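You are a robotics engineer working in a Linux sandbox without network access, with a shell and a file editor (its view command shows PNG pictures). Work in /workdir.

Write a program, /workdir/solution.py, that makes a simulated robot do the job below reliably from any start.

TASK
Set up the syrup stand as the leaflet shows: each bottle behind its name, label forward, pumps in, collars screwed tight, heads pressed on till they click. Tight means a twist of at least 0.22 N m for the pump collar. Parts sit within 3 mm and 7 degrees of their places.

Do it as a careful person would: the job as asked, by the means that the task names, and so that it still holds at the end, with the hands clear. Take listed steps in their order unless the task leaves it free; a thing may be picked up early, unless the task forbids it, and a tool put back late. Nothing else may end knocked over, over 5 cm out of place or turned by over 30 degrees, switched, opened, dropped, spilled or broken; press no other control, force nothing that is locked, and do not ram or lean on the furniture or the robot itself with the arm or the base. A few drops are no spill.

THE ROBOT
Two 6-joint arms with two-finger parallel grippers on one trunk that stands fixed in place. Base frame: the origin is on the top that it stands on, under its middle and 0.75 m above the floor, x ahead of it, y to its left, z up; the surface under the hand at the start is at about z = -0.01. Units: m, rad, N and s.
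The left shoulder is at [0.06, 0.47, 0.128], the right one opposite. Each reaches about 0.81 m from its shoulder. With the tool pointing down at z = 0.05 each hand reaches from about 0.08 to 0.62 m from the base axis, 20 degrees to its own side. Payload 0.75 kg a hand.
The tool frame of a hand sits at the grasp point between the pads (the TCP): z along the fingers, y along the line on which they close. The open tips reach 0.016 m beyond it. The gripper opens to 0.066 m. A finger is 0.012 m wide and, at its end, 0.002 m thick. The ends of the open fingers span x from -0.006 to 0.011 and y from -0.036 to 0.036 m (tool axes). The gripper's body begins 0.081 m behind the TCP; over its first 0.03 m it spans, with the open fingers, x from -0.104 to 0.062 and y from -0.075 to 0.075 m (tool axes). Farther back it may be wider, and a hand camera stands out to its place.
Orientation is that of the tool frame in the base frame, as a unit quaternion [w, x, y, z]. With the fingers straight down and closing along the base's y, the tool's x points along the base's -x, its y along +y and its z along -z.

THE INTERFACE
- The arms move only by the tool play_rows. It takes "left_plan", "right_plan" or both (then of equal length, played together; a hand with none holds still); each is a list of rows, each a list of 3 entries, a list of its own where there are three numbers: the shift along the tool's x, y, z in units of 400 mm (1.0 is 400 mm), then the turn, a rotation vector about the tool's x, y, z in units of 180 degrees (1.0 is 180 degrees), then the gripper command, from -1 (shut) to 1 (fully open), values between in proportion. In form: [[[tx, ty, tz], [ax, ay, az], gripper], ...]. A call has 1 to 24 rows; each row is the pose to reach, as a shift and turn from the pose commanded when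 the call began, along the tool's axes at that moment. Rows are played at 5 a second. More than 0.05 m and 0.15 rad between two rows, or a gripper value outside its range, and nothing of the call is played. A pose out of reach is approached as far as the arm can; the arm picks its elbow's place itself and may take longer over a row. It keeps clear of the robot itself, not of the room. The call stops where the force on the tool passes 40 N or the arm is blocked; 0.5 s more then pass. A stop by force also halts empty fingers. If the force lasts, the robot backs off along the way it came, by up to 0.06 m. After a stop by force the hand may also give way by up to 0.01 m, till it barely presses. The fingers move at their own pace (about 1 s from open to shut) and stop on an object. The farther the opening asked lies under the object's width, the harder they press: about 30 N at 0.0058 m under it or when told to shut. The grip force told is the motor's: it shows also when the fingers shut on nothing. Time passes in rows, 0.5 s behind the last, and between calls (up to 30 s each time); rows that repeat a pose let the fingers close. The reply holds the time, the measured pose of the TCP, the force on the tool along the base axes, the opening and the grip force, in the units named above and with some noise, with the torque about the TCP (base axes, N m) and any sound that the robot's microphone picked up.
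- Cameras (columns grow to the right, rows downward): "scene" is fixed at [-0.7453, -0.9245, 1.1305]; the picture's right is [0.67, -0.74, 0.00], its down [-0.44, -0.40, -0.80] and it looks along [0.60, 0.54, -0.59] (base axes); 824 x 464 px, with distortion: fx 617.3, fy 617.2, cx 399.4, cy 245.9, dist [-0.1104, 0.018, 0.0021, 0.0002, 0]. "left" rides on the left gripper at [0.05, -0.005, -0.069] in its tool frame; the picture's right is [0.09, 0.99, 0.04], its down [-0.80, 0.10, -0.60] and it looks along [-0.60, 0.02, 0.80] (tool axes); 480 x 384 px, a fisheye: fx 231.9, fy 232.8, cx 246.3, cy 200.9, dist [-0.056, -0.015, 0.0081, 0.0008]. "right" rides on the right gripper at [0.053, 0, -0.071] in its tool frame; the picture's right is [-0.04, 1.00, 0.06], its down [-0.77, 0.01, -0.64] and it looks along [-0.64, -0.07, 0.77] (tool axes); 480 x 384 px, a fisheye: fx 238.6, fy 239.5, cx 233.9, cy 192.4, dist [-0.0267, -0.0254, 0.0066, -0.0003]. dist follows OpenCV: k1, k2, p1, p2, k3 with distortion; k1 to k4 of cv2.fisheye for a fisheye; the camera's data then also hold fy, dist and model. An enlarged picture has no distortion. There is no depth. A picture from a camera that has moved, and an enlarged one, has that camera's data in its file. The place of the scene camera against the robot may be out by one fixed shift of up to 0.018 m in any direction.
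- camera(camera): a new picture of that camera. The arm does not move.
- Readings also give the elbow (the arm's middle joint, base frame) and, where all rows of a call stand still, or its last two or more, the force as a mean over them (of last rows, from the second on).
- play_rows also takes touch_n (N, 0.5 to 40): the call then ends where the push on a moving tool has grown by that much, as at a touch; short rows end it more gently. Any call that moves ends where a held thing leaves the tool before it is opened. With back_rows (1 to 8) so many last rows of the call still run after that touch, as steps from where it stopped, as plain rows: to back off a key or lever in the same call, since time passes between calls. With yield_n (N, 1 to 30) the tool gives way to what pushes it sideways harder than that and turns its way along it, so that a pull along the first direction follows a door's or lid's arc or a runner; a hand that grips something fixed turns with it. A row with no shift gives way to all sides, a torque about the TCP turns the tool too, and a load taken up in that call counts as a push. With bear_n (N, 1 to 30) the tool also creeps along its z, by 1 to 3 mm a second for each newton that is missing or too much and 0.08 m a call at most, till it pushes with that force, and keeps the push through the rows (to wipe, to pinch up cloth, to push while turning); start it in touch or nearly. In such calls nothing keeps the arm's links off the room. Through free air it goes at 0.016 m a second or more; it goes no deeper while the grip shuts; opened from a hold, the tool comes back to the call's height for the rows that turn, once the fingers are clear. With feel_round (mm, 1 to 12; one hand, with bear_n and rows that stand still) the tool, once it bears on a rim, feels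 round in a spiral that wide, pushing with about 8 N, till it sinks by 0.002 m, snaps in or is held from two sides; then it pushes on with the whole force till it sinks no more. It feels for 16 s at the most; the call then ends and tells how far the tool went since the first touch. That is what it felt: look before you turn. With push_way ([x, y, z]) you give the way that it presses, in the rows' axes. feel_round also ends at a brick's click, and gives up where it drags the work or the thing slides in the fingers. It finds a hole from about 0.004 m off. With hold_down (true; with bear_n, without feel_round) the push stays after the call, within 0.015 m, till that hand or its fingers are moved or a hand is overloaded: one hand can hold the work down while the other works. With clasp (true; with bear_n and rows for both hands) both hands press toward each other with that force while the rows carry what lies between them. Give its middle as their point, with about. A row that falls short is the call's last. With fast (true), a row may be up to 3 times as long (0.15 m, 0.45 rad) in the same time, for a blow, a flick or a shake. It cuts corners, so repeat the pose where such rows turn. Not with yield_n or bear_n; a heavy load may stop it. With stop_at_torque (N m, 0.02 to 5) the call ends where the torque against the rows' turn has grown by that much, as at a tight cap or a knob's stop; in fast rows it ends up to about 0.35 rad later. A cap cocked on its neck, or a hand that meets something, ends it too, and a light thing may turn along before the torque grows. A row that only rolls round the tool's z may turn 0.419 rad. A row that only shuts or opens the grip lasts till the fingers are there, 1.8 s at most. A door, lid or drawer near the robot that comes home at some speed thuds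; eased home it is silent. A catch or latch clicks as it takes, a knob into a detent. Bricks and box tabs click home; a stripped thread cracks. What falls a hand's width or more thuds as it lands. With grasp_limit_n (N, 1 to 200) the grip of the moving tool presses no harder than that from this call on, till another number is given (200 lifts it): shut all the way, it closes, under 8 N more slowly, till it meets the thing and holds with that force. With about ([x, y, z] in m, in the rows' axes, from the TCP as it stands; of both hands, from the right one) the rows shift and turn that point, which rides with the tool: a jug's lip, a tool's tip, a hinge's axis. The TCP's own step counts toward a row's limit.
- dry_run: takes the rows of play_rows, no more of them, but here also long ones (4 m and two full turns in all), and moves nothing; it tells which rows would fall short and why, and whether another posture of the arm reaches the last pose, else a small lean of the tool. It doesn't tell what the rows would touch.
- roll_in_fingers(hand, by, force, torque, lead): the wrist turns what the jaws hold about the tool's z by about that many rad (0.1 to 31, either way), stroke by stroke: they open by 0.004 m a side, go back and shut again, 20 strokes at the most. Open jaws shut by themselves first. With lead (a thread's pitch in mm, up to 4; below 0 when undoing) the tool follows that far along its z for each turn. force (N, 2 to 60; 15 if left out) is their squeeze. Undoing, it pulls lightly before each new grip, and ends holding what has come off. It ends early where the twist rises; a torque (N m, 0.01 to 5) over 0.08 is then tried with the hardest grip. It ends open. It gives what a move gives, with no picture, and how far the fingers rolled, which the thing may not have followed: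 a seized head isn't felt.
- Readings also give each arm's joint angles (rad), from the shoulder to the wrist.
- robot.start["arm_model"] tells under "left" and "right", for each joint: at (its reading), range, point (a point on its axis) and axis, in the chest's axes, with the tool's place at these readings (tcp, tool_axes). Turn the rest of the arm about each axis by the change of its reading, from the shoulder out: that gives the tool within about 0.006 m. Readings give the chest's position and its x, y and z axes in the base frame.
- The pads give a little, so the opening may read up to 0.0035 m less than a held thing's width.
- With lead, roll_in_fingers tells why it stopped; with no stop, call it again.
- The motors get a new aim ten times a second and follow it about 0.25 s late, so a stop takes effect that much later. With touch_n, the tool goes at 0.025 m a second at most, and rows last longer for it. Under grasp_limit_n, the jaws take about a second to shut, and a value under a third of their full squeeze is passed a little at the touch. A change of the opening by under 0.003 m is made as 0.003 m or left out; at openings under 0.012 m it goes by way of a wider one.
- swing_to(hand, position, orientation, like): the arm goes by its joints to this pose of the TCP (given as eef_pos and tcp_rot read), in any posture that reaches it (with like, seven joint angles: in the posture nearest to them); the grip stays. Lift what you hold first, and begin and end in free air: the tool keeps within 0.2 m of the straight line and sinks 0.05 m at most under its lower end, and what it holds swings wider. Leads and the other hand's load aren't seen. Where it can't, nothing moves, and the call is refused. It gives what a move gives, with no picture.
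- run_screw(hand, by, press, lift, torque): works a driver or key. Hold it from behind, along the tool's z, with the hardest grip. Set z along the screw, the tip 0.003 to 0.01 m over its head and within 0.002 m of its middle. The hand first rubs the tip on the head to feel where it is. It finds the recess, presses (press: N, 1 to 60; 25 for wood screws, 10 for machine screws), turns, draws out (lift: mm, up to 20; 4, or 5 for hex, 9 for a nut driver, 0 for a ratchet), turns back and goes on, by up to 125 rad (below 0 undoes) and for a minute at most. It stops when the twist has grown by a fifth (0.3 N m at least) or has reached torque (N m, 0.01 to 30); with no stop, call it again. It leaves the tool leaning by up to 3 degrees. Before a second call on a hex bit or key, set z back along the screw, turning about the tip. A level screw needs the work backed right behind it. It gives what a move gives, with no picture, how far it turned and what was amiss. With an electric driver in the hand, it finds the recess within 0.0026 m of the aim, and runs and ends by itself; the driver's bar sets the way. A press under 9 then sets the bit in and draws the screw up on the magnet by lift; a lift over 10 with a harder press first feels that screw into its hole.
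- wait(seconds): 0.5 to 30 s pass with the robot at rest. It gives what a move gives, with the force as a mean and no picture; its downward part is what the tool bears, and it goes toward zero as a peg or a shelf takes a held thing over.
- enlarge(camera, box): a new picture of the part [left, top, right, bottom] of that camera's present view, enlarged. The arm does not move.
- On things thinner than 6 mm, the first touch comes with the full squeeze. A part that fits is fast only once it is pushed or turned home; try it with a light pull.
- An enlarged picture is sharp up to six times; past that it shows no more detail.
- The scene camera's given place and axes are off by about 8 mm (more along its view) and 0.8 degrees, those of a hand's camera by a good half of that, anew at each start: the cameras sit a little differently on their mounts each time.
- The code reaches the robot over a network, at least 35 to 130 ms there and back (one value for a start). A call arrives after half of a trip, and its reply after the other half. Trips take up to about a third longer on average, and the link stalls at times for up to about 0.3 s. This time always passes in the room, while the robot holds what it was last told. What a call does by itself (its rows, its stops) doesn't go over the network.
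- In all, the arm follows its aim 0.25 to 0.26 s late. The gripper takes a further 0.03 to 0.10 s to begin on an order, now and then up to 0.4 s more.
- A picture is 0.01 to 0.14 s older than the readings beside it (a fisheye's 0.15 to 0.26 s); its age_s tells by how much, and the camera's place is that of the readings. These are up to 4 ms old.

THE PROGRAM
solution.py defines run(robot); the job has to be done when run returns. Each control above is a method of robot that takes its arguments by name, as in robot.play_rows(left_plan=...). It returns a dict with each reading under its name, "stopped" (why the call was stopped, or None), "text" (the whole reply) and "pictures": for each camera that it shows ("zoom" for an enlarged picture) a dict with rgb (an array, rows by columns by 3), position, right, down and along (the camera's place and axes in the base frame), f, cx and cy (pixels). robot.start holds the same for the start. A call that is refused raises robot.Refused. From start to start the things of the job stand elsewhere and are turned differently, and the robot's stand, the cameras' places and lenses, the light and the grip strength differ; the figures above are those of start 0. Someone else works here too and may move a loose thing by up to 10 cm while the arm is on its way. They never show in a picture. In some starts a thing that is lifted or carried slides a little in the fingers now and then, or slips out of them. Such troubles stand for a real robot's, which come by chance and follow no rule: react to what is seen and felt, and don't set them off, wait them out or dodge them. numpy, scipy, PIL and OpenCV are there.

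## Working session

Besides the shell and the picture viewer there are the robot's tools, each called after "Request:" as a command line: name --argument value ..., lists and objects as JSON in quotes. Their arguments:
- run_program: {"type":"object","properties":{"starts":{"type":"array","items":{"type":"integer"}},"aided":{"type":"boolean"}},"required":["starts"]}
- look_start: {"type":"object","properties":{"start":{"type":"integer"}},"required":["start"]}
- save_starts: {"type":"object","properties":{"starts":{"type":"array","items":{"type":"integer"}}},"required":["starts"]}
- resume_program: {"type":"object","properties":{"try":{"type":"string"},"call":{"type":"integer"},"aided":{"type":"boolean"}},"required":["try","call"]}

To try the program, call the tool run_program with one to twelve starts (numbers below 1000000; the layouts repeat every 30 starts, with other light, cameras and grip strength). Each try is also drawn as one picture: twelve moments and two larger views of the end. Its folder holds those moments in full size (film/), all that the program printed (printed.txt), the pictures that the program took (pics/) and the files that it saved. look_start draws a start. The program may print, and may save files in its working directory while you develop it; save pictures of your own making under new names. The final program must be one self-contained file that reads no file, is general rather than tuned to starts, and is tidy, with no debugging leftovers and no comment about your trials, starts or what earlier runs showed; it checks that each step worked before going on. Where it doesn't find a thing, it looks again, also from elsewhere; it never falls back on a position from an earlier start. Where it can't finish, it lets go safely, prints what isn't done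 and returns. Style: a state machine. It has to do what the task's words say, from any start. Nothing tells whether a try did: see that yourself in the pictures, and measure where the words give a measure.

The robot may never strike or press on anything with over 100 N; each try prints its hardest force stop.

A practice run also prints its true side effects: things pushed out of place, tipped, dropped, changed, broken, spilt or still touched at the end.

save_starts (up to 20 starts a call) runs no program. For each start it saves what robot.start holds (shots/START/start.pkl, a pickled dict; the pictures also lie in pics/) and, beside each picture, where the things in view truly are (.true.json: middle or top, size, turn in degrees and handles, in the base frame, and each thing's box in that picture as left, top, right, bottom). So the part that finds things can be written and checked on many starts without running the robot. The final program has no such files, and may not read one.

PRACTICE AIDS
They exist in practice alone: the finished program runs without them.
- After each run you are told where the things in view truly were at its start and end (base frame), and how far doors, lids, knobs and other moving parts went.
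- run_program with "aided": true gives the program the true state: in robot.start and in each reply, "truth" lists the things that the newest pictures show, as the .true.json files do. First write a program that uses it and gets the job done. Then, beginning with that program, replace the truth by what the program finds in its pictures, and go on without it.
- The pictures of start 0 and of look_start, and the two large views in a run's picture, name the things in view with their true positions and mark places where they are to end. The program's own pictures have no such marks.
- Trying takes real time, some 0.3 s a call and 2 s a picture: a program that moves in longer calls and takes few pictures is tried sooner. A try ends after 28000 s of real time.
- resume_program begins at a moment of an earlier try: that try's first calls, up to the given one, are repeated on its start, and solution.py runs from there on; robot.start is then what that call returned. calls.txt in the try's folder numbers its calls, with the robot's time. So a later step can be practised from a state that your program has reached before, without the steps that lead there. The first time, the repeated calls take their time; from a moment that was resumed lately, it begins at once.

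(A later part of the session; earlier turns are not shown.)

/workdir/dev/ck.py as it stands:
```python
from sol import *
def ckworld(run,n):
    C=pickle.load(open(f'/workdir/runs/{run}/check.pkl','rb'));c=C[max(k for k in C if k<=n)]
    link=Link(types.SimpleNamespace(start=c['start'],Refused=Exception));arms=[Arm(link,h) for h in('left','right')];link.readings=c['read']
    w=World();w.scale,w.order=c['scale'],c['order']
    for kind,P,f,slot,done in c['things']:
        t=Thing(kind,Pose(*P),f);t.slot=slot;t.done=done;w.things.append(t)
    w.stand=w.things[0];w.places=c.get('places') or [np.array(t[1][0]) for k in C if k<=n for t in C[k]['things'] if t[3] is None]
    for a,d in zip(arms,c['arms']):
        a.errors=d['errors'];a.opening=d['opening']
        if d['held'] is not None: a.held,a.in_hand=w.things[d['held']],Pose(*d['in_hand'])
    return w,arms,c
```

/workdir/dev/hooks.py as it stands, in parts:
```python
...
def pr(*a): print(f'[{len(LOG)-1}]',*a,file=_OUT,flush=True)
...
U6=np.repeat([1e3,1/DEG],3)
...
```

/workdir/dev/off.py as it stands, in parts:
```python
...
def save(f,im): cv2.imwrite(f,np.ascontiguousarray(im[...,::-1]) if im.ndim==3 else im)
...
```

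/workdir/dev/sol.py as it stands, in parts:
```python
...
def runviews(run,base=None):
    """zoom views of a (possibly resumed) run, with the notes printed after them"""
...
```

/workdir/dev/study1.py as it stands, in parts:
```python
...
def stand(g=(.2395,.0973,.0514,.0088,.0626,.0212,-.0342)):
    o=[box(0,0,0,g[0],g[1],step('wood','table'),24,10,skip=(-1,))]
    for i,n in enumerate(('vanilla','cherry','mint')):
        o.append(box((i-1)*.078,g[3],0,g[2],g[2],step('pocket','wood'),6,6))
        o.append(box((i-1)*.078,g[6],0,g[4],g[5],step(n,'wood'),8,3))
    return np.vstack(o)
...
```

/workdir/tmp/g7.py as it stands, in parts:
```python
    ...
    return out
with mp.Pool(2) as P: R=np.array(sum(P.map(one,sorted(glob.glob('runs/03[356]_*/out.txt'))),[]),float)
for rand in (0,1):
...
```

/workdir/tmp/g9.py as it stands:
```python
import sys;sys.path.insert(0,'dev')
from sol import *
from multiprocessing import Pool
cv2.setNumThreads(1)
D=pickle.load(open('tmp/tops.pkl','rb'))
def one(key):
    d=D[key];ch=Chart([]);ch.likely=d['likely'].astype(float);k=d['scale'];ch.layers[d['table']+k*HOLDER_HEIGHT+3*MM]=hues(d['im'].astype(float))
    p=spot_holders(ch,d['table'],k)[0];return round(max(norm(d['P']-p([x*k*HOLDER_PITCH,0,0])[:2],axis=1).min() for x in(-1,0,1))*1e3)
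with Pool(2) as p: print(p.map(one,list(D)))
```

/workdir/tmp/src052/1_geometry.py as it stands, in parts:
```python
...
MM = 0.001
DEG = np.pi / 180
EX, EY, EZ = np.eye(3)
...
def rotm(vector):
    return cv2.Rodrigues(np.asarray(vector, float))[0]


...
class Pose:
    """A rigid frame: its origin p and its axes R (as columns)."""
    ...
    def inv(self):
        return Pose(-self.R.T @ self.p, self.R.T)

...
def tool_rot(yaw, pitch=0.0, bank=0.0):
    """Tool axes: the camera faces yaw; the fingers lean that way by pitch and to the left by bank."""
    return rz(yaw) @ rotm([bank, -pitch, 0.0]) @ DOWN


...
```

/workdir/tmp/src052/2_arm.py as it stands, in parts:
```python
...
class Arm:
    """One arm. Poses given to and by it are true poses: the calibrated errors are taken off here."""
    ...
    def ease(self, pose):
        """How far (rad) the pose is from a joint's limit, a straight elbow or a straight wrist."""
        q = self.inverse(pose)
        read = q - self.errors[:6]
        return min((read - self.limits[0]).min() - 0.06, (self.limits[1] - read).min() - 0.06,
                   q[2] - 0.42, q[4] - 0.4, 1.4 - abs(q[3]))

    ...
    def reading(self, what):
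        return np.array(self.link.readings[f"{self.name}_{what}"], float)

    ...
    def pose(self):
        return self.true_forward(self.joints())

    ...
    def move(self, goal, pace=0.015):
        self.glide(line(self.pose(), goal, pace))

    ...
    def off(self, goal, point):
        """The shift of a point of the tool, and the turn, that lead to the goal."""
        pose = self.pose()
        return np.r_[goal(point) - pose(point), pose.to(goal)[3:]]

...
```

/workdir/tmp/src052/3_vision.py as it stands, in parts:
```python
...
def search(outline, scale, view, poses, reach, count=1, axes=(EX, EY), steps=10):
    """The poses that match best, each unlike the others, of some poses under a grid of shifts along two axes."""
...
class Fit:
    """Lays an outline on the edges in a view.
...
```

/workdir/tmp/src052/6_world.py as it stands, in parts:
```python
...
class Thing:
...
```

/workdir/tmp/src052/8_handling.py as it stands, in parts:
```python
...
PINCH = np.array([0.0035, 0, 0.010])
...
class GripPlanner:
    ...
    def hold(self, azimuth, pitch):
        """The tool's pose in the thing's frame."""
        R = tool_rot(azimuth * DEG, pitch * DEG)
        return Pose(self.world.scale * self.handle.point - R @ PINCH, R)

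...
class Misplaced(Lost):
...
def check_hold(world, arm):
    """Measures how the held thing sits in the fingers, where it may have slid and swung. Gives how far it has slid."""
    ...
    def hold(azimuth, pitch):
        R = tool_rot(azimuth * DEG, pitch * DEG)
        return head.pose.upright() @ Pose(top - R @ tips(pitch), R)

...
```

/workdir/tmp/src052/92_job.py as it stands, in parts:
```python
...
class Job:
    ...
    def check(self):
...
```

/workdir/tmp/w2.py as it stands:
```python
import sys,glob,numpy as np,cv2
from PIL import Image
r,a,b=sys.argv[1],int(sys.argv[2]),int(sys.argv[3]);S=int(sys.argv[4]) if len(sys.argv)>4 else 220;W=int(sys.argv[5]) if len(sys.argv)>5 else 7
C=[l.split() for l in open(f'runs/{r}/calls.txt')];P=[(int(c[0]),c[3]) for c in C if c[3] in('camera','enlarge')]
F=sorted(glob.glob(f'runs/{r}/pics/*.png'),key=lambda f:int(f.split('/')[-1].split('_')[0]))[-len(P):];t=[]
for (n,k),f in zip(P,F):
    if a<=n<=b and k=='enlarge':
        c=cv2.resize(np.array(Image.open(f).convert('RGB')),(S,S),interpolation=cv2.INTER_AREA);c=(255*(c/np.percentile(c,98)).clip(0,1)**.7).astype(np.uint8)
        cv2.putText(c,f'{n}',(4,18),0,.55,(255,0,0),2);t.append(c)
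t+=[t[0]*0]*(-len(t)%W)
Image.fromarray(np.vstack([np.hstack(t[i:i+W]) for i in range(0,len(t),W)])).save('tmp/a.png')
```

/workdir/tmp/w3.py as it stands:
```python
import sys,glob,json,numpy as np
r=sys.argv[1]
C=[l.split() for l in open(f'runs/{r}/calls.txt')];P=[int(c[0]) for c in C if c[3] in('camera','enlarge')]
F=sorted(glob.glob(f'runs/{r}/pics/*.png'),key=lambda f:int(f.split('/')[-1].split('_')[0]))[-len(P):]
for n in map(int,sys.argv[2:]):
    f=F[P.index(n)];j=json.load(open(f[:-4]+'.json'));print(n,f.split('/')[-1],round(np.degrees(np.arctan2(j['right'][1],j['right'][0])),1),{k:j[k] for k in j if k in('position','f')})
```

View /workdir/tmp/a.png

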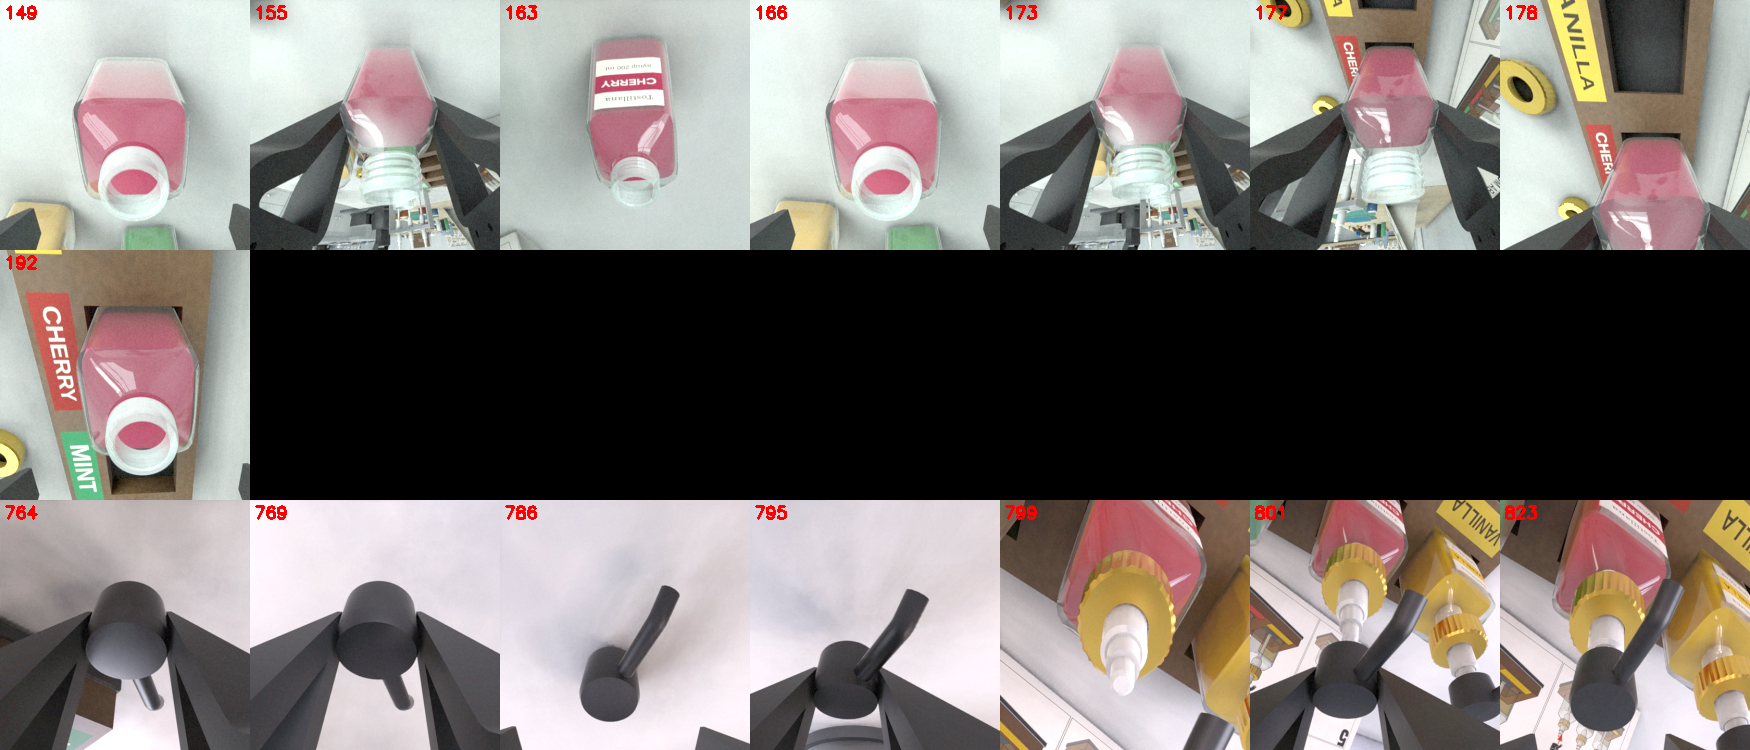

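```bash
cd /workdir; python3 tmp/w2.py 053_start216 697 755 280 6; python3 tmp/w3.py 053_start216 700 709 713 715 734 753; cat > dev/exp_p.py <<'E'

_mv=Arm.move
def _m(self,goal,pace=.015):
    _mv(self,goal,pace)
    if self.held and self.held.kind=='pump': pr('  move',(self.off(goal,self.in_hand.p)*U6).round(1),'tip',(self.pose()(self.in_hand.p)*1e3).round(1),self.reading('contact_force').round(),round(self.ease(goal),2))
Arm.move=_m
STOP[0]=lambda job,name: name=='take' and job.move.thing.kind=='collar' and job.world.stand.pose.p[1]>.03
E
./mk dev/hooks.py dev/exp_p.py
```

```text
700 758_zoom.png 125.4 {'position': [0.179, -0.1823, 0.1021], 'f': 447.6}
709 767_zoom.png 126.1 {'position': [0.1797, -0.1819, 0.0914], 'f': 400.0}
713 772_zoom.png 109.9 {'position': [0.3496, -0.0888, 0.2543], 'f': 641.1}
715 774_zoom.png 110.4 {'position': [0.3501, -0.1033, 0.2552], 'f': 400.0}
734 793_zoom.png 4.7 {'position': [0.4042, -0.0346, 0.271], 'f': 572.0}
753 812_zoom.png 8.3 {'position': [0.4014, -0.0355, 0.2745], 'f': 601.3}
2490 solution.py
```

View /workdir/tmp/a.png

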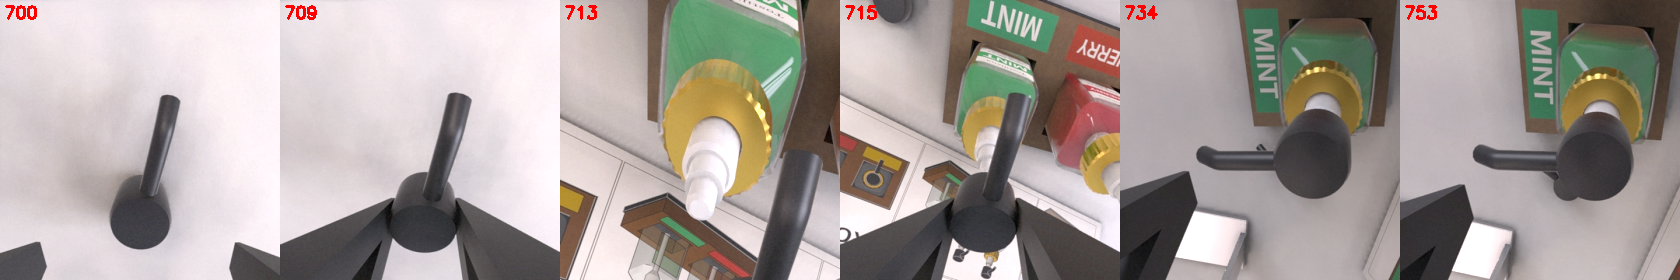

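Request:
run_program --starts '[193,216]' --aided true

```text
start 193: the program ran to its end; ended at 635 s after 368 calls; force stops 0; side effects: none; picture: runs/054_start193/film.png
truly, at the start (base frame, m): vanilla syrup bottle middle [0.36, 0.304, 0.048], turned -92.0 degrees; syrup pump middle [0.307, -0.209, 0.073], turned 114.0 degrees; cherry syrup bottle middle [0.273, 0.38, 0.048], turned 1.0 degrees; syrup pump middle [0.359, -0.203, 0.073], turned -7.0 degrees; mint syrup bottle middle [0.271, 0.281, 0.048], turned -64.0 degrees; syrup pump middle [0.41, -0.197, 0.073], turned -113.0 degrees; pump collar middle [0.299, 0.178, -0.001], turned -40.0 degrees; pump head middle [0.242, -0.028, 0.001], turned -52.0 degrees; pump collar middle [0.349, 0.226, -0.001], turned -57.0 degrees; pump head middle [0.211, 0.02, 0.001], turned -82.0 degrees; pump collar middle [0.264, 0.075, -0.001], turned -60.0 degrees; pump head middle [0.339, -0.107, 0.001], turned -60.0 degrees; pump holder middle [0.359, -0.203, 0.047], turned 6.0 degrees; syrup stand middle [0.398, 0.062, 0.006], turned -84.0 degrees; syrup stand leaflet middle [0.584, 0.088, 0.124], turned -91.0 degrees; finger guard middle [0.387, 0.478, 0.006], turned -124.0 degrees
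truly, at the end (base frame, m): vanilla syrup bottle middle [0.399, 0.139, 0.057], turned -84.0 degrees; syrup pump middle [0.407, 0.064, 0.085], turned 161.0 degrees; cherry syrup bottle middle [0.408, 0.063, 0.057], turned -84.0 degrees; syrup pump middle [0.416, -0.014, 0.085], turned 25.0 degrees; mint syrup bottle middle [0.415, -0.014, 0.057], turned -84.0 degrees; syrup pump middle [0.399, 0.139, 0.085], turned -156.0 degrees; pump collar middle [0.299, 0.178, -0.001], turned -40.0 degrees; pump head middle [0.242, -0.028, 0.001], turned -52.0 degrees; pump collar middle [0.349, 0.226, -0.001], turned -57.0 degrees; pump head middle [0.211, 0.02, 0.001], turned -82.0 degrees; pump collar middle [0.264, 0.075, -0.001], turned -60.0 degrees; pump head middle [0.339, -0.107, 0.001], turned -60.0 degrees; syrup stand middle [0.398, 0.062, 0.006], turned -84.0 degrees; syrup stand leaflet middle [0.584, 0.088, 0.124], turned -91.0 degrees; pump holder middle [0.358, -0.203, 0.047], turned 6.0 degrees; timer knob middle [0.209, 0.504, 0.0], turned -95.0 degrees

start 216: the program ran to its end; ended at 1475 s after 854 calls; force stops 0; side effects: none; picture: runs/054_start216/film.png
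truly, at the start (base frame, m): vanilla syrup bottle middle [0.379, 0.31, 0.049], turned 136.0 degrees; syrup pump middle [0.203, -0.265, 0.075], turned -84.0 degrees; cherry syrup bottle middle [0.14, 0.108, 0.049], turned -94.0 degrees; syrup pump middle [0.255, -0.27, 0.075], turned 100.0 degrees; mint syrup bottle middle [0.492, 0.168, 0.049], turned -47.0 degrees; syrup pump middle [0.307, -0.275, 0.075], turned -137.0 degrees; pump collar middle [0.298, 0.176, -0.001], turned -57.0 degrees; pump head middle [0.273, -0.066, 0.001], turned -97.0 degrees; pump collar middle [0.251, 0.091, -0.001], turned -72.0 degrees; pump head middle [0.38, -0.173, 0.001], turned -120.0 degrees; pump collar middle [0.25, -0.016, -0.001], turned -106.0 degrees; pump head middle [0.218, -0.157, 0.001], turned -68.0 degrees; pump holder middle [0.255, -0.27, 0.048], turned -5.0 degrees; syrup stand middle [0.392, -0.011, 0.006], turned -83.0 degrees; syrup stand leaflet middle [0.589, -0.097, 0.123], turned -96.0 degrees; wooden hopper lid middle [0.355, 0.392, 0.001], turned -66.0 degrees
truly, at the end (base frame, m): vanilla syrup bottle middle [0.39, 0.068, 0.058], turned -85.0 degrees; syrup pump middle [0.39, 0.069, 0.086], turned -31.0 degrees; cherry syrup bottle middle [0.399, -0.009, 0.058], turned -83.0 degrees; syrup pump middle [0.399, -0.009, 0.086], turned 143.0 degrees; mint syrup bottle middle [0.409, -0.086, 0.058], turned -83.0 degrees; syrup pump middle [0.409, -0.086, 0.086], turned -116.0 degrees; pump collar middle [0.409, -0.086, 0.114], turned 155.0 degrees; pump head middle [0.376, 0.067, 0.159], turned -84.0 degrees; pump collar middle [0.399, -0.009, 0.114], turned -152.0 degrees; pump head middle [0.385, -0.011, 0.159], turned -83.0 degrees; pump collar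 middle [0.39, 0.068, 0.114], turned 68.0 degrees; pump head middle [0.395, -0.089, 0.159], turned -81.0 degrees; timer knob middle [0.258, 0.433, 0.0], turned -102.0 degrees; rubber bellows middle [0.31, 0.495, 0.007], turned -107.0 degrees; pump holder middle [0.255, -0.27, 0.048], turned -5.0 degrees; copper grounds spout middle [0.212, 0.545, 0.011], turned -67.0 degrees
673 the head is not where it was
Setback: the head is not where it was.
The syrup stand is set up.
```

```bash
cd /workdir; cp tmp/final_052.py solution.py; sed -n '/TAKE [0-9]* pump/,$p' runs/054_start193/out.txt | grep -v TEXT | ./sq 190 | head -48; echo; sed -n '/TAKE [0-9]* head/,$p' runs/054_start216/out.txt | grep "TAKE\|hold\|measure head\|press\|ACCEPT" | ./sq 170; grep -n "^NECK\|NECK_RADIUS.*=\|MOUTH.*=" src/4_shapes.py
```

```text
[262] TAKE 262 pump 0 .19 right [124. 58. -1.] [81. 58.] tipped 0 width .0151
[267] measure pump True .91 148 d [-1. -.5 -.6 -.2 .3 -.] at [403.9 -198.3 .2] 4.0 ([.41, -.197, .073], -113.0, 0, [.002, .145])
[273] move [-.1 .4 1.3 .2 -.1 .] tip [405.4 -198.8 57.9] [1. 1. -3.] .46
[274] hold pump .81 .84 d [-1.6 .2 .3 -.5 -.9 .8] gap .0134 33.4 at [402.1 -197.6 59.1] 3.6 .9 ([.359, -.203, .073], -7.0, 0, [.002, .145])
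[275] move [-.3 -.6 .6 -. -.2 .1] tip [400.8 -196.4 115.8] [1. . -3.] .41
[275] PLACE 275 50 495.5
[278] hold pump .66 .77 d [-2.4 -.4 2.6 .1 -2. -.] gap .0134 32.8 at [392.8 145.9 125.6] -38.2 1.5 ([.399, .138, .197], -155.0, 1, [.125, .268])
[281] move [1.4 -1. -.2 -.2 -.2 -.2] tip [392.2 140.5 101.6] [7. 10. 1.] .24
[282] move [.3 .2 -1.8 .2 .1 -.] tip [393.3 139.3 58.4] [2. 2. 2.] .25
[293] lower 11 left 11.5 [.8 -3.9 -11.5 -1.9 .3 .8] [4. 6. 10.] ([.399, .138, .085], -156.0, 0, [.013, .156])
[296] CHECK 296 52 528.9
[297] measure pump True .83 133 d [-1.1 -8. -1.2 .1 -.3 -.] at [391.9 138.8 12.7] -39.4 ([.399, .139, .085], -156.0, 0, [.013, .156])
[297] ACCEPT pump 0 [-1.7 -.7 1.2 . -.3 44.3] ([.399, .139, .085], -156.0, 0, [.013, .156])
[297] TAKE 297 pump 1 .62 right [4. 40. .] [51. 40.] tipped 0 width .0151
[301] measure pump True .91 143 d [-. .1 -.7 -.1 . -.] at [302.1 -209.3 -.2] 4.0 ([.307, -.209, .073], 114.0, 0, [.002, .145])
[306] move [.5 -.3 3. -.1 -.3 .3] tip [301.9 -208.3 56.8] [2. . -4.] .61
[307] hold pump .72 .72 d [-. .3 .3 . -.4 -.] gap .0134 32.7 at [302.9 -208. 56.6] 3.6 .7 ([.358, -.203, .073], -7.0, 0, [.002, .145])
[308] move [2.2 .5 .5 -. -.2 .2] tip [300.8 -209.5 114.1] [. -. -3.] .73
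[308] PLACE 308 55 549.7
[311] hold pump .81 .81 d [-. -. . -.1 .6 .1] gap .0134 32.9 at [401.1 62.7 124.5] 51.4 .6 ([.408, .063, .197], 162.0, 1, [.126, .268])
[312] move [.3 1. 1.5 .3 -.3 .2] tip [401. 63. 100.9] [7. 10. 4.] .35
[313] move [. -.4 1.7 .1 -.1 -.3] tip [401.3 64.4 55.9] [4. 7. 2.] .41
[327] lower 14 left 9.1 [-1.9 -1.9 -9.1 -1.9 1.5 -.3] [-1. -. 9.] ([.408, .065, .085], 161.0, 0, [.013, .156])
[330] CHECK 330 56 582.9
[331] measure pump True .86 135 d [-4.5 -5.1 .6 .3 -.2 .] at [400.9 63.3 12.8] 51.5 ([.407, .063, .085], 161.0, 0, [.013, .156])
[331] ACCEPT pump 1 [-.4 -.7 .1 -.1 -.5 135.2] ([.407, .063, .085], 161.0, 0, [.013, .156])
[331] TAKE 331 pump 2 .94 right [4. 30. .] [36. 30.] tipped 0 width .0151
[334] measure pump True .92 143 d [-.9 -1. -.7 -.2 .1 -.] at [352.6 -204.6 .1] 4.0 ([.358, -.203, .073], -7.0, 0, [.002, .145])
[339] move [1.5 -.4 1. .1 -.4 .1] tip [351.1 -204.1 59.2] [-. . -5.] .61
[340] hold pump .72 .8 d [-.6 .3 .7 -. -1.4 .] gap .0134 33.1 at [354.9 -203.4 59.] 4.0 1.4 ([.358, -.203, .133], -8.0, 0, [.062, .204])
[341] move [1.3 .1 1.8 .1 -.2 .] tip [355.1 -204. 113.1] [. . -4.] .78
[341] PLACE 341 57 598.5
[344] hold pump .86 .86 d [-.1 -. .4 -. 1.5 .] gap .0134 32.6 at [406. -15.8 124.7] 36.3 1.7 ([.414, -.014, .198], 25.0, 2, [.126, .269])
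[350] move [-.8 .3 .1 .2 .1 .1] tip [410.3 -14.7 101.9] [6. 8. 3.] .45
[351] move [-.4 -.1 .1 .1 . -.1] tip [409.9 -14.3 57.1] [4. 4. 2.] .6
[364] lower 13 left 9.4 [-1.5 -1.4 -9.4 -1.7 1.3 -.5] [-. 1. 10.] ([.416, -.013, .085], 25.0, 0, [.013, .156])
[367] CHECK 367 58 634.8
[368] measure pump True .86 135 d [-3.7 -3.5 1.5 .3 -.3 .] at [409.9 -13.8 13.4] 36.8 ([.416, -.014, .085], 25.0, 0, [.013, .156])
[368] ACCEPT pump 2 [.4 .6 1.3 -.2 -.6 120.6] ([.416, -.014, .085], 25.0, 0, [.013, .156])
[368] TAKE 368 collar 0 1.02 left [-. 10. .] [-84. 10.] tipped 0 width .0338

[666] TAKE 666 head 0 1.02 left [-37. 10. .] [-23. 10.] tipped 0 width .0244
[673] measure head False .0 0 d [. . . -.1 .1 .] at [285.3 -66.9 -8.6] -97.2 ([.272, .029, .001], -108.0, 0, [-.009, .011])
[679] measure head False .0 0 d [. . . . . .] at [284. -68. -8.6] -96.0 ([.272, .029, .001], -108.0, 0, [-.009, .011])
[681] measure head False .0 0 d [. . . . . .] at [284. -68. -8.6] -96.0 ([.272, .029, .001], -108.0, 0, [-.009, .011])
[686] measure head True .95 71 d [.7 1.2 -.6 -.1 .1 -.4] at [284.7 25.2 -8.6] -108.4 ([.272, .029, .001], -108.0, 0, [-.009, .011])
[686] measure head False .52 39 d [.8 1. -1. -.1 . 45.2] at [284.8 25. -8.9] 27.2 ([.272, .029, .001], -108.0, 0, [-.009, .011])
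[686] measure head False .51 38 d [.7 1.2 -.6 -.1 -. -39.5] at [284.7 25.2 -8.5] 32.5 ([.272, .029, .001], -108.0, 0, [-.009, .011])
[686] measure head False .51 41 d [.8 1.1 -1. -.1 -.1 -17.5] at [284.8 25.1 -8.9] 144.5 ([.272, .029, .001], -108.0, 0, [-.009, .011])
[686] measure head 1 False .22 18 d [1.9 2. -1.6 . . 19.2] at [295.5 22.9 2.] -11.8 ([.272, .029, .001], -108.0, 0, [-.009, .011])
[686] measure head 1 False .21 18 d [4.1 1.7 2.3 -. . -29.2] at [291.3 35.2 5.9] 29.8 ([.272, .029, .001], -108.0, 0, [-.009, .011])
[686] measure head 1 False .23 22 d [1.2 2.1 -1.2 . .1 5.3] at [275.6 29.2 2.4] 154.3 ([.272, .029, .001], -108.0, 0, [-.009, .011])
[686] measure head 1 False .26 24 d [-1.3 .1 -.2 -. . 11.6] at [279.6 14.5 3.4] -109.4 ([.272, .029, .001], -108.0, 0, [-.009, .011])
[686] measure head 1 False .2 19 d [2.6 5.9 -1.9 -. -. 13.9] at [296.2 26.8 1.7] -171.1 ([.272, .029, .001], -108.0, 0, [-.009, .011])
[686] measure head 1 False .26 24 d [4.2 1.1 1.8 .1 -. -10.8] at [291.3 34.7 5.4] -105.8 ([.272, .029, .001], -108.0, 0, [-.009, .011])
[686] measure head 1 False .22 18 d [2.3 -10. -2.7 . -. 49.3] at [276.8 17.1 .9] 44.3 ([.272, .029, .001], -108.0, 0, [-.009, .011])
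[686] measure head 1 False .23 19 d [-1.6 .8 -3.6 .1 -.1 -28.6] at [279.3 15.2 .1] 56.4 ([.272, .029, .001], -108.0, 0, [-.009, .011])
[686] measure head 2 False .45 36 d [.5 1.6 .4 . . 4.5] at [284.5 25.6 13.1] -24.5 ([.272, .029, .001], -108.0, 0, [-.009, .011])
[686] measure head 2 False .37 28 d [.5 1.5 .1 .1 -. 43.3] at [284.5 25.5 12.8] 123.9 ([.272, .029, .001], -108.0, 0, [-.009, .011])
[686] measure head 2 False .36 28 d [.5 1.5 .1 .1 -. -5.8] at [284.5 25.5 12.8] 90.4 ([.272, .029, .001], -108.0, 0, [-.009, .011])
[686] measure head 2 False .35 28 d [.5 1.5 .1 .1 -. -5.7] at [284.5 25.5 12.8] .2 ([.272, .029, .001], -108.0, 0, [-.009, .011])
[686] TAKE 686 head 0 .94 left [-33. 20. -.] [-8. 20.] tipped 0 width .0244
[689] measure head True .89 65 d [-.6 -.3 .5 . -. .] at [284.1 24.8 -8.1] -108.4 ([.272, .029, .001], -108.0, 0, [-.009, .011])
[696] hold head .86 .86 d [-.3 .3 -.7 -. -.1 -.2] gap .0231 24.2 at [284.6 25.2 9.6] -108.0 .2 ([.273, .029, .018], -108.0, 0, [.008, .028])
[701] hold head .98 .98 d [-.1 -.2 .4 .1 .3 .3] gap .0231 23.7 at [388.3 69.2 171.9] -83.6 .3 ([.376, .067, .181], -83.0, 0, [.17, .191])
[714] press True [. .5 -.9 .4 .3 -.] [14, 14, 13, 15, 20]
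[718] measure head True .83 59 d [.5 -.5 .6 .4 -2. -.7] at [388.5 68.5 150.5] -84.0 ([.376, .067, .159], -84.0, 2, [.148, .17])
[718] ACCEPT head 0 [.5 -.5 .6 .4 -2. -.7] ([.376, .067, .159], -84.0, 2, [.148, .17])
[718] TAKE 718 head 2 .94 right [37. 10. .] [22. 10.] tipped 0 width .0244
[722] measure head True .92 70 d [.1 . .8 -. -.1 -.] at [228.8 -150.7 -8.4] -68.4 ([.218, -.157, .001], -68.0, 0, [-.009, .011])
[728] hold head 1.0 1.0 d [-.3 -. -1.5 -.1 -.2 .] gap .023 24.1 at [227.8 -151.1 10.7] -68.4 .2 ([.217, -.157, .02], -68.0, 0, [.009, .03])
[734] hold head .94 .94 d [. .1 .1 -.2 -1.9 .1] gap .023 24.2 at [407. -86.1 175.7] -83.1 2.4 ([.396, -.088, .185], -83.0, 0, [.174, .195])
[746] press False [1.3 -.1 7.7 -.4 .1 .2] [13, 17, 20, 18, 16]
[753] measure head True .88 69 d [1.1 1.2 -2.4 1.4 -3.9 1.9] at [407. -86.2 153.7] -81.3 ([.394, -.089, .162], -81.0, 4, [.15, .174])
[766] press True [-.5 1. -5. -2. 1.8 .2] [15, 8, 18, 14, 17]
[770] measure head True .84 66 d [.5 .8 -.3 1.7 -1.3 1.8] at [406.4 -86.6 150.1] -81.5 ([.395, -.089, .159], -81.0, 2, [.147, .17])
[770] ACCEPT head 2 [.5 .8 -.3 1.7 -1.3 1.8] ([.395, -.089, .159], -81.0, 2, [.147, .17])
[770] TAKE 770 head None .17 right [-60. -. .] [60. -.] tipped 0 width .0244
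[773] measure head True .91 69 d [.3 -.9 .9 -.5 .1 .1] at [389.8 -180.5 -8.4] -120.2 ([.38, -.173, .001], -120.0, 0, [-.009, .011])
[782] hold head 1.0 1.0 d [2. .1 -2.2 -.2 .9 .1] gap .023 24.0 at [389.2 -180. 9.7] -120.5 .8 ([.379, -.173, .018], -120.0, 0, [.008, .029])
[786] hold head 1.0 1.0 d [-. -. .1 -.2 -.1 -.1] gap .023 24.5 at [139.1 -1.4 22.9] -.2 .3 ([.141, -.017, .032], .0, 1, [.022, .043])
[798] TAKE 798 head 1 .77 right [120. 20. .] [37. 20.] tipped 0 width .0244
[801] measure head True .88 67 d [.2 -1. -.3 .1 . .3] at [140.4 1.4 -8.2] .0 ([.142, -.013, .001], .0, 0, [-.009, .011])
[807] hold head 1.0 1.0 d [-.7 -. .3 -.1 .2 -.1] gap .0233 24.2 at [139.6 2. 8.9] .6 .1 ([.141, -.013, .018], 1.0, 0, [.008, .028])
[812] hold head 1.0 1.0 d [-1. -. -2.9 .4 -1.5 1.2] gap .023 23.8 at [397.2 -10.9 176.8] -84.8 1.5 ([.385, -.012, .185], -84.0, 1, [.174, .196])
[825] press False [.5 -. .3 -1.3 .9 -.3] [14, 15, 16, 19, 16]
[832] measure head True .91 79 d [1.1 1.6 -1.6 1.1 -4.2 .4] at [397.6 -9.2 154.6] -82.9 ([.385, -.011, .162], -83.0, 4, [.15, .174])
[847] press True [-. -2.9 -2.6 .3 .4 -.3] [13, 11, 16, 19, 15]
[851] measure head True .91 80 d [.9 1.3 . -3.8 -1.7 .3] at [397.3 -9.5 150.5] -83.0 ([.385, -.011, .159], -83.0, 3, [.148, .17])
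[851] ACCEPT head 1 [.9 1.3 . -3.8 -1.7 .3] ([.385, -.011, .159], -83.0, 3, [.148, .17])
19:NECK_FOOT, NECK_RADIUS, MOUTH_RADIUS = 0.103, 0.0134, 0.00977
20:NECK_PROFILE = np.array([(13.35, 104.6), (13.35, 113)]) * MM
26:COLLAR_HEIGHT, COLLAR_ROOF, COLLAR_RADIUS, COLLAR_HOLE, COLLAR_MOUTH = 0.0163, 0.013, 0.0169, 0.008, 0.0138
```

```bash
cd /workdir; cat > tmp/g8.py <<'E'
import sys,re; sys.path.insert(0,'dev')
from ck import *
import sol,multiprocessing as mp
def one(f):
    run=f.split('/')[1];L=[l for l in open(f).read().split('\n') if 'TEXT' not in l];out=[];V=None;cur=None
    C=pickle.load(open(f'runs/{run}/check.pkl','rb'))
    for i,l in enumerate(L):
        g=re.search(r'\] TAKE (\d+) (\S+)',l)
        if g:
            cur=None
            if g[2]=='pump' and 'tipped 0' in l and l.startswith(f'[{g[1]}]'): cur=dict(run=run,hold=C[int(g[1])]['move'][3],n=int(g[1]),views=[],truth=[]);out.append(cur)
        if cur and '] hold pump' in l:
            cur['views'].append(int(l[1:l.index(']')]));cur['truth'].append(l[l.index('('):] if '(' in l else '')
    R=[]
    for cur in out:
        V=V or runviews('runs/'+run)[0];w,arms,c=ckworld(run,cur['n']);hold=Pose(*cur['hold']);ih=hold.inv()
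        for k,n in enumerate(cur['views'][:2]):
            v=V[n];arm=v.arm;arm.empty=lambda:False;arm.held=Thing('pump',v.tool@ih);arm.in_hand=ih;sol.close_view=lambda *a:v
            FS=[];_f=Fit.__init__
            def ff(s,*a,**k): _f(s,*a,**k);FS.append(s)
            Fit.__init__=ff
            try: check_hold(w,arm)
            except Trouble: pass
            Fit.__init__=_f
            g=v.tool@hold.inv();cl=v.tool.R[:,1];ax=np.array([np.cross(cl,g.R[:,2]),cl,g.R[:,2]])
            tight=Fit(pump_outline,w.scale,v,g,[.1*MM,MM,3*MM,.3*DEG,.05*DEG,1e-4],2*MM,ax.T)
            ih=arm.in_hand;P=v.tool@ih
            R.append([180-hold.tilt/DEG,k,tight.match,FS[0].match,max(s.match for s in FS),(P.p-g.p)@ax[0]*1e3,(P(.1175*EZ)-g(.1175*EZ))@ax[0]*1e3,(P.p-g.p)@ax[2]*1e3,(tight.pose.p-g.p)@ax[0]*1e3,int(run[:3]),int(run.split('start')[1]),n])
    return R
with mp.Pool(2) as P: R=np.array(sum(P.map(one,sorted(glob.glob('runs/03[356]_*/out.txt')+glob.glob('runs/054_*/out.txt'))),[]),float)
np.save('tmp/g8.npy',R)
for p in np.unique(R[:,0].round()):
  for k in (0,1):
    X=R[(R[:,0].round()==p)&(R[:,1]==k)];print(p,k,len(X),'tight',np.percentile(X[:,2],[0,10,50]),'gain',np.percentile(X[:,4]-X[:,2],[50,90,100]),'tip',np.percentile(X[:,5],[0,10,50,90,100]).round(1))
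print(R[(abs(R[:,5])>4.5)|(R[:,4]-R[:,2]>.2)])
E
time python3 tmp/g8.py
```

```text
5.0 0 1 tight [0.36 0.36 0.36] gain [0.18 0.18 0.18] tip [0. 0. 0. 0. 0.]
5.0 1 1 tight [0.31 0.31 0.31] gain [0.29 0.29 0.29] tip [12.5 12.5 12.5 12.5 12.5]
15.0 0 1 tight [0.41 0.41 0.41] gain [0.36 0.36 0.36] tip [-20.8 -20.8 -20.8 -20.8 -20.8]
15.0 1 1 tight [0.38 0.38 0.38] gain [0.16 0.16 0.16] tip [-20.8 -20.8 -20.8 -20.8 -20.8]
30.0 0 1 tight [0.41 0.41 0.41] gain [0.38 0.38 0.38] tip [22.7 22.7 22.7 22.7 22.7]
30.0 1 1 tight [0.41 0.41 0.41] gain [0.51 0.51 0.51] tip [23. 23. 23. 23. 23.]
40.0 0 2 tight [0.4 0.4 0.4] gain [0.36 0.39 0.4 ] tip [21.5 21.8 22.8 23.7 24. ]
40.0 1 2 tight [0.45 0.45 0.47] gain [0.4  0.41 0.41] tip [21.3 21.3 21.3 21.3 21.4]
58.0 0 1 tight [0.37 0.37 0.37] gain [0.31 0.31 0.31] tip [28.8 28.8 28.8 28.8 28.8]
58.0 1 1 tight [0.5 0.5 0.5] gain [0.34 0.34 0.34] tip [30.8 30.8 30.8 30.8 30.8]
[[  5.     1.     0.31   0.47   0.6   12.48   9.69   5.81  -0.    54.   193.   278.  ]
 [ 58.     0.     0.37   0.43   0.69  28.79  -0.03   3.27  -0.02  54.   193.   307.  ]
 [ 58.     1.     0.5    0.82   0.85  30.8   -0.14   3.82  -0.05  54.   193.   311.  ]
 [ 40.     0.     0.4    0.48   0.8   23.99   0.65   2.18   0.03  54.   193.   340.  ]
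 [ 40.     1.     0.48   0.86   0.88  21.28   1.07   1.35   0.03  54.   193.   344.  ]
 [ 15.     0.     0.41   0.65   0.77 -20.81 -12.35   0.91  -0.01  54.   216.   291.  ]
 [ 15.     1.     0.38   0.54   0.54 -20.81 -12.35   0.91   0.01  54.   216.   296.  ]
 [ 40.     0.     0.4    0.49   0.72  21.53   1.25   1.83   0.05  54.   216.   327.  ]
 [ 40.     1.     0.45   0.86   0.86  21.36   1.36   1.72   0.11  54.   216.   331.  ]
 [ 30.     0.     0.41   0.45   0.8   22.68   1.67   1.77  -0.02  54.   216.   362.  ]
 [ 30.     1.     0.41   0.91   0.91  23.01   1.58   1.92  -0.    54.   216.   366.  ]]
real	0m24.329s
user	0m22.263s
sys	0m2.035s
```

```bash
cd /workdir; python3 - <<'E'
s=open('tmp/g8.py').read()
s=s.replace("'tipped 0' in l and","'tipped 1' not in l and").replace("hold=C[int(g[1])]['move'][3]","pitch=float(re.findall(r'\\[(.*?)\\]',l)[2].split()[1])")
s=s.replace("hold=Pose(*cur['hold'])","Rr=tool_rot(0,cur['pitch']*DEG);hold=Pose(w.scale*.1175*EZ-Rr@PINCH,Rr)")
open('tmp/g8.py','w').write(s)
E
time python3 tmp/g8.py
```

```text
multiprocessing.pool.RemoteTraceback: 
"""
Traceback (most recent call last):
  File "/workdir/tmp/g8.py", line 11, in one
    if g[2]=='pump' and 'tipped 1' not in l and l.startswith(f'[{g[1]}]'): cur=dict(run=run,pitch=float(re.findall(r'\[(.*?)\]',l)[2].split()[1]),n=int(g[1]),views=[],truth=[]);out.append(cur)
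                                                                                                        ~~~~~~~~~~~~~~~~~~~~~~~~~~^^^
IndexError: list index out of range
"""

The above exception was the direct cause of the following exception:

Traceback (most recent call last):
  File "/workdir/tmp/g8.py", line 30, in <module>
    with mp.Pool(2) as P: R=np.array(sum(P.map(one,sorted(glob.glob('runs/03[356]_*/out.txt')+glob.glob('runs/054_*/out.txt'))),[]),float)
                                         ~~~~~^^^^^^^^^^^^^^^^^^^^^^^^^^^^^^^^^^^^^^^^^^^^^^^^^^^^^^^^^^^^^^^^^^^^^^^^^^^^^^^^^
IndexError: list index out of range

real	0m0.513s
user	0m0.653s
sys	0m0.078s
```

```bash
cd /workdir; for r in 033 035 036; do grep -h "TAKE [0-9]* pump" runs/${r}_*/out.txt | head -1; done; sed -i "s/'tipped 1' not in l and/'tipped 1' not in l and l.count('[')>2 and/" tmp/g8.py; time python3 tmp/g8.py 2>&1 | tail -50
```

```text
[249] TAKE 249 pump 0 0.81 right [18. 30.  0.] 52
[234] TAKE 234 pump 0 0.94 right [-6. 30.  0.] 29
[259] TAKE 259 pump 0 0.94 right [ 9. 30.  0.] 27
20.0 0 1 tight [0.66 0.66 0.66] gain [0.13 0.13 0.13] tip [3. 3. 3. 3. 3.]
20.0 1 1 tight [0.71 0.71 0.71] gain [0.2 0.2 0.2] tip [2.5 2.5 2.5 2.5 2.5]
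30.0 0 2 tight [0.67 0.67 0.68] gain [0.09 0.12 0.12] tip [0.6 0.9 2.2 3.5 3.8]
30.0 1 2 tight [0.82 0.82 0.82] gain [0.05 0.05 0.05] tip [0.8 0.8 0.9 1.  1. ]
40.0 0 2 tight [0.68 0.68 0.7 ] gain [0.02 0.04 0.04] tip [-1.6 -1.3 -0.3  0.7  1. ]
40.0 1 2 tight [0.71 0.72 0.76] gain [0.03 0.04 0.04] tip [-0.4 -0.4 -0.3 -0.1 -0.1]
58.0 0 1 tight [0.77 0.77 0.77] gain [0.05 0.05 0.05] tip [2.9 2.9 2.9 2.9 2.9]
58.0 1 1 tight [0.61 0.61 0.61] gain [0.14 0.14 0.14] tip [12.1 12.1 12.1 12.1 12.1]
[[ 58.     1.     0.61   0.66   0.75  12.13   4.63   2.21   0.11  54.   193.   278.  ]
 [ 20.     1.     0.71   0.91   0.91   2.48   1.45  -0.3    0.26  54.   216.   366.  ]]
real	0m21.952s
user	0m20.525s
sys	0m1.549s
```

```bash
cd /workdir; sed -i "s/ and l.count('\[')>2 and/ and/; s/,l)\[2\].split/,l)[1].split/" tmp/g8.py; time python3 tmp/g8.py 2>&1 | tail -60
```

```text
20.0 0 60 tight [0.58 0.73 0.79] gain [0.02 0.06 0.19] tip [-2.5 -1.1 -0.   1.1  3. ]
20.0 1 60 tight [0.6  0.79 0.87] gain [0.01 0.06 0.26] tip [-2.2 -0.9 -0.   1.2  2.5]
21.0 0 2 tight [0.79 0.8  0.82] gain [0.   0.02 0.02] tip [-0.3 -0.3 -0.2 -0.2 -0.1]
21.0 1 2 tight [0.79 0.79 0.82] gain [0.01 0.02 0.02] tip [0.1 0.2 0.6 1.  1.1]
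30.0 0 30 tight [0.52 0.67 0.76] gain [0.02 0.13 0.26] tip [-3.5 -1.9 -0.3  0.9  3.8]
30.0 1 30 tight [0.36 0.77 0.83] gain [0.02 0.08 0.53] tip [-3.3 -1.6 -0.1  1.1  3. ]
40.0 0 11 tight [0.51 0.63 0.72] gain [0.04 0.21 0.22] tip [-2.7 -1.6  0.   1.   2.4]
40.0 1 11 tight [0.56 0.61 0.74] gain [0.05 0.22 0.29] tip [-2.1 -2.  -0.4  1.3  2.1]
50.0 0 4 tight [0.58 0.61 0.7 ] gain [0.04 0.19 0.25] tip [-2.  -1.7 -1.  -0.9 -0.9]
50.0 1 4 tight [0.65 0.66 0.69] gain [0.03 0.18 0.23] tip [-2.1 -1.7 -0.9  0.7  1.4]
58.0 0 4 tight [0.74 0.74 0.75] gain [0.03 0.06 0.06] tip [0.6 0.7 1.1 2.5 2.9]
58.0 1 4 tight [0.61 0.65 0.78] gain [0.03 0.11 0.14] tip [-0.8 -0.7 -0.3  8.4 12.1]
[[ 50.     0.     0.58   0.54   0.83  -1.95   0.55   2.86   0.01  33.    47.   278.  ]
 [ 50.     1.     0.67   0.88   0.9   -2.06   0.4    2.82  -0.08  33.    47.   283.  ]
 [ 30.     1.     0.36   0.49   0.89   1.34   1.46  -8.43   0.04  33.    52.   266.  ]
 [ 40.     0.     0.51   0.59   0.73  -2.71   0.97   1.58   0.    35.    59.   285.  ]
 [ 40.     1.     0.61   0.6    0.83   1.28   0.75  -3.28   0.08  35.    60.   274.  ]
 [ 20.     1.     0.6    0.84   0.84  -2.2   -1.55   0.42  -0.27  35.    63.   355.  ]
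 [ 40.     0.     0.63   0.76   0.84   2.35   1.85   0.64   0.15  35.    67.   303.  ]
 [ 40.     1.     0.61   0.82   0.82   2.13   1.73   0.58   0.17  35.    67.   307.  ]
 [ 20.     1.     0.64   0.89   0.9    1.87   1.73   0.39   0.14  36.   102.   306.  ]
 [ 30.     0.     0.52   0.57   0.78  -3.5   -0.76  -1.92  -0.13  36.    83.   304.  ]
 [ 40.     1.     0.56   0.74   0.84  -2.02   0.3   -2.92   0.05  36.    94.   305.  ]
 [ 58.     1.     0.61   0.66   0.75  12.13   4.63   2.21   0.11  54.   193.   278.  ]
 [ 20.     1.     0.71   0.91   0.91   2.48   1.45  -0.3    0.26  54.   216.   366.  ]]
real	2m48.738s
user	4m59.620s
sys	0m17.723s
```

```bash
cd /workdir; python3 - <<'E'
s=open('tmp/g8.py').read()
a=s.index("    R=[]\n");b=s.index("with mp.Pool")
s=s[:a]+'''    R=[]
    for cur in out:
        if cur['pitch']<35 and cur['n']%4: continue
        V=V or runviews('runs/'+run)[0];w,arms,c=ckworld(run,cur['n']);Rr=tool_rot(0,cur['pitch']*DEG);hold=Pose(w.scale*.1175*EZ-Rr@PINCH,Rr)
        for n in cur['views'][1:2]:
          for sw in (0,5,-5,12,-12):
            ih=Pose(PINCH,rotm(sw*DEG*EY))@Pose(-PINCH)@hold.inv()
            v=V[n];arm=v.arm;arm.empty=lambda:False;arm.held=Thing('pump',v.tool@ih);arm.in_hand=ih;sol.close_view=lambda *a:v
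            FS=[];_f=Fit.__init__
            def ff(s,*a,**k): _f(s,*a,**k);FS.append(s)
            Fit.__init__=ff
            try: check_hold(w,arm)
            except Trouble: pass
            Fit.__init__=_f
            t=v.tool@hold.inv();g=v.tool@ih;ax=np.cross(v.tool.R[:,1],t.R[:,2]);h=.1175*EZ
            R.append((cur['pitch'],sw,np.array([[s.match,(s.pose.p-t.p)@ax*1e3,(s.pose.p-g.p)@ax*1e3,(s.pose(h)-g(h))@ax*1e3] for s in FS])))
    return R
with mp.Pool(2) as P: R=sum(P.map(one,sorted(glob.glob('runs/03[356]_*/out.txt')+glob.glob('runs/054_*/out.txt'))),[])
pickle.dump(R,open('tmp/g9.pkl','wb'))
for kt,kp in ((0,0),(.004,0),(.007,0),(0,.01),(0,.02),(0,.04)):
    o=[]
    for S in (0,5,12):
        e=np.array([abs(X[(X[:,0]+.06*(np.arange(len(X))==0)-kt*abs(X[:,2])-kp*abs(X[:,3])).argmax(),1]) for p,sw,X in R if abs(sw)==S])
        o.append(f'sw{S}: n{len(e)} >6:{(e>6).sum()} p90 {np.percentile(e,90):.1f} max {e.max():.1f}')
    print(kt,kp,*o,sep=' | ')
'''
open('tmp/g9.py','w').write(s)
E
time python3 tmp/g9.py 2>&1 | tail
```

```text
0 | 0 | sw0: n43 >6:1 p90 1.7 max 11.9 | sw5: n86 >6:6 p90 4.1 max 13.4 | sw12: n86 >6:6 p90 2.7 max 14.0
0.004 | 0 | sw0: n43 >6:1 p90 1.7 max 11.9 | sw5: n86 >6:6 p90 4.1 max 13.4 | sw12: n86 >6:6 p90 3.7 max 18.4
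0.007 | 0 | sw0: n43 >6:1 p90 1.7 max 11.9 | sw5: n86 >6:7 p90 5.5 max 13.4 | sw12: n86 >6:9 p90 7.5 max 27.4
0 | 0.01 | sw0: n43 >6:1 p90 1.7 max 11.9 | sw5: n86 >6:5 p90 3.8 max 13.4 | sw12: n86 >6:6 p90 2.7 max 17.6
0 | 0.02 | sw0: n43 >6:1 p90 1.7 max 14.5 | sw5: n86 >6:5 p90 3.8 max 13.4 | sw12: n86 >6:6 p90 3.1 max 17.6
0 | 0.04 | sw0: n43 >6:1 p90 1.7 max 14.5 | sw5: n86 >6:4 p90 3.6 max 13.4 | sw12: n86 >6:5 p90 2.7 max 19.3
real	2m12.898s
user	3m40.379s
sys	0m13.217s
```

```bash
cd /workdir; ./mk; cmp solution.py tmp/final_052.py && echo "identical to the tested version"; python3 dev/lint.py; grep -n -i "truth\|pickle\|open(\|debug\|trial\|todo\|start [0-9]" solution.py; grep -n "^import\|^from\|print(" solution.py; awk 'length>120' solution.py | wc -l; sed -n 1,16p solution.py
```

```text
2363 solution.py
identical to the tested version
unused []
undefined []
7:import collections
8:import contextlib
9:import copy
10:import functools
11:import itertools
13:import cv2
14:import numpy as np
15:from scipy.ndimage import gaussian_filter1d
16:from scipy.spatial.transform import Rotation
2290:        print(f"Setback: {self.trouble}.")
2344:            print(f"Not done: {', '.join(undone)}. Last trouble: {self.trouble}.")
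2346:            print("The syrup stand is set up.")
0
"""Sets up the syrup stand: bottles behind their names, pumps in, collars screwed tight, heads pressed on.

The arms are first calibrated on the stand, and the parts are found with the hands' cameras. Each part is then
measured, taken, measured again in the fingers, fitted and checked. The state machine is the class Job, at the end.
"""

import collections
import contextlib
import copy
import functools
import itertools

import cv2
import numpy as np
from scipy.ndimage import gaussian_filter1d
from scipy.spatial.transform import Rotation
```

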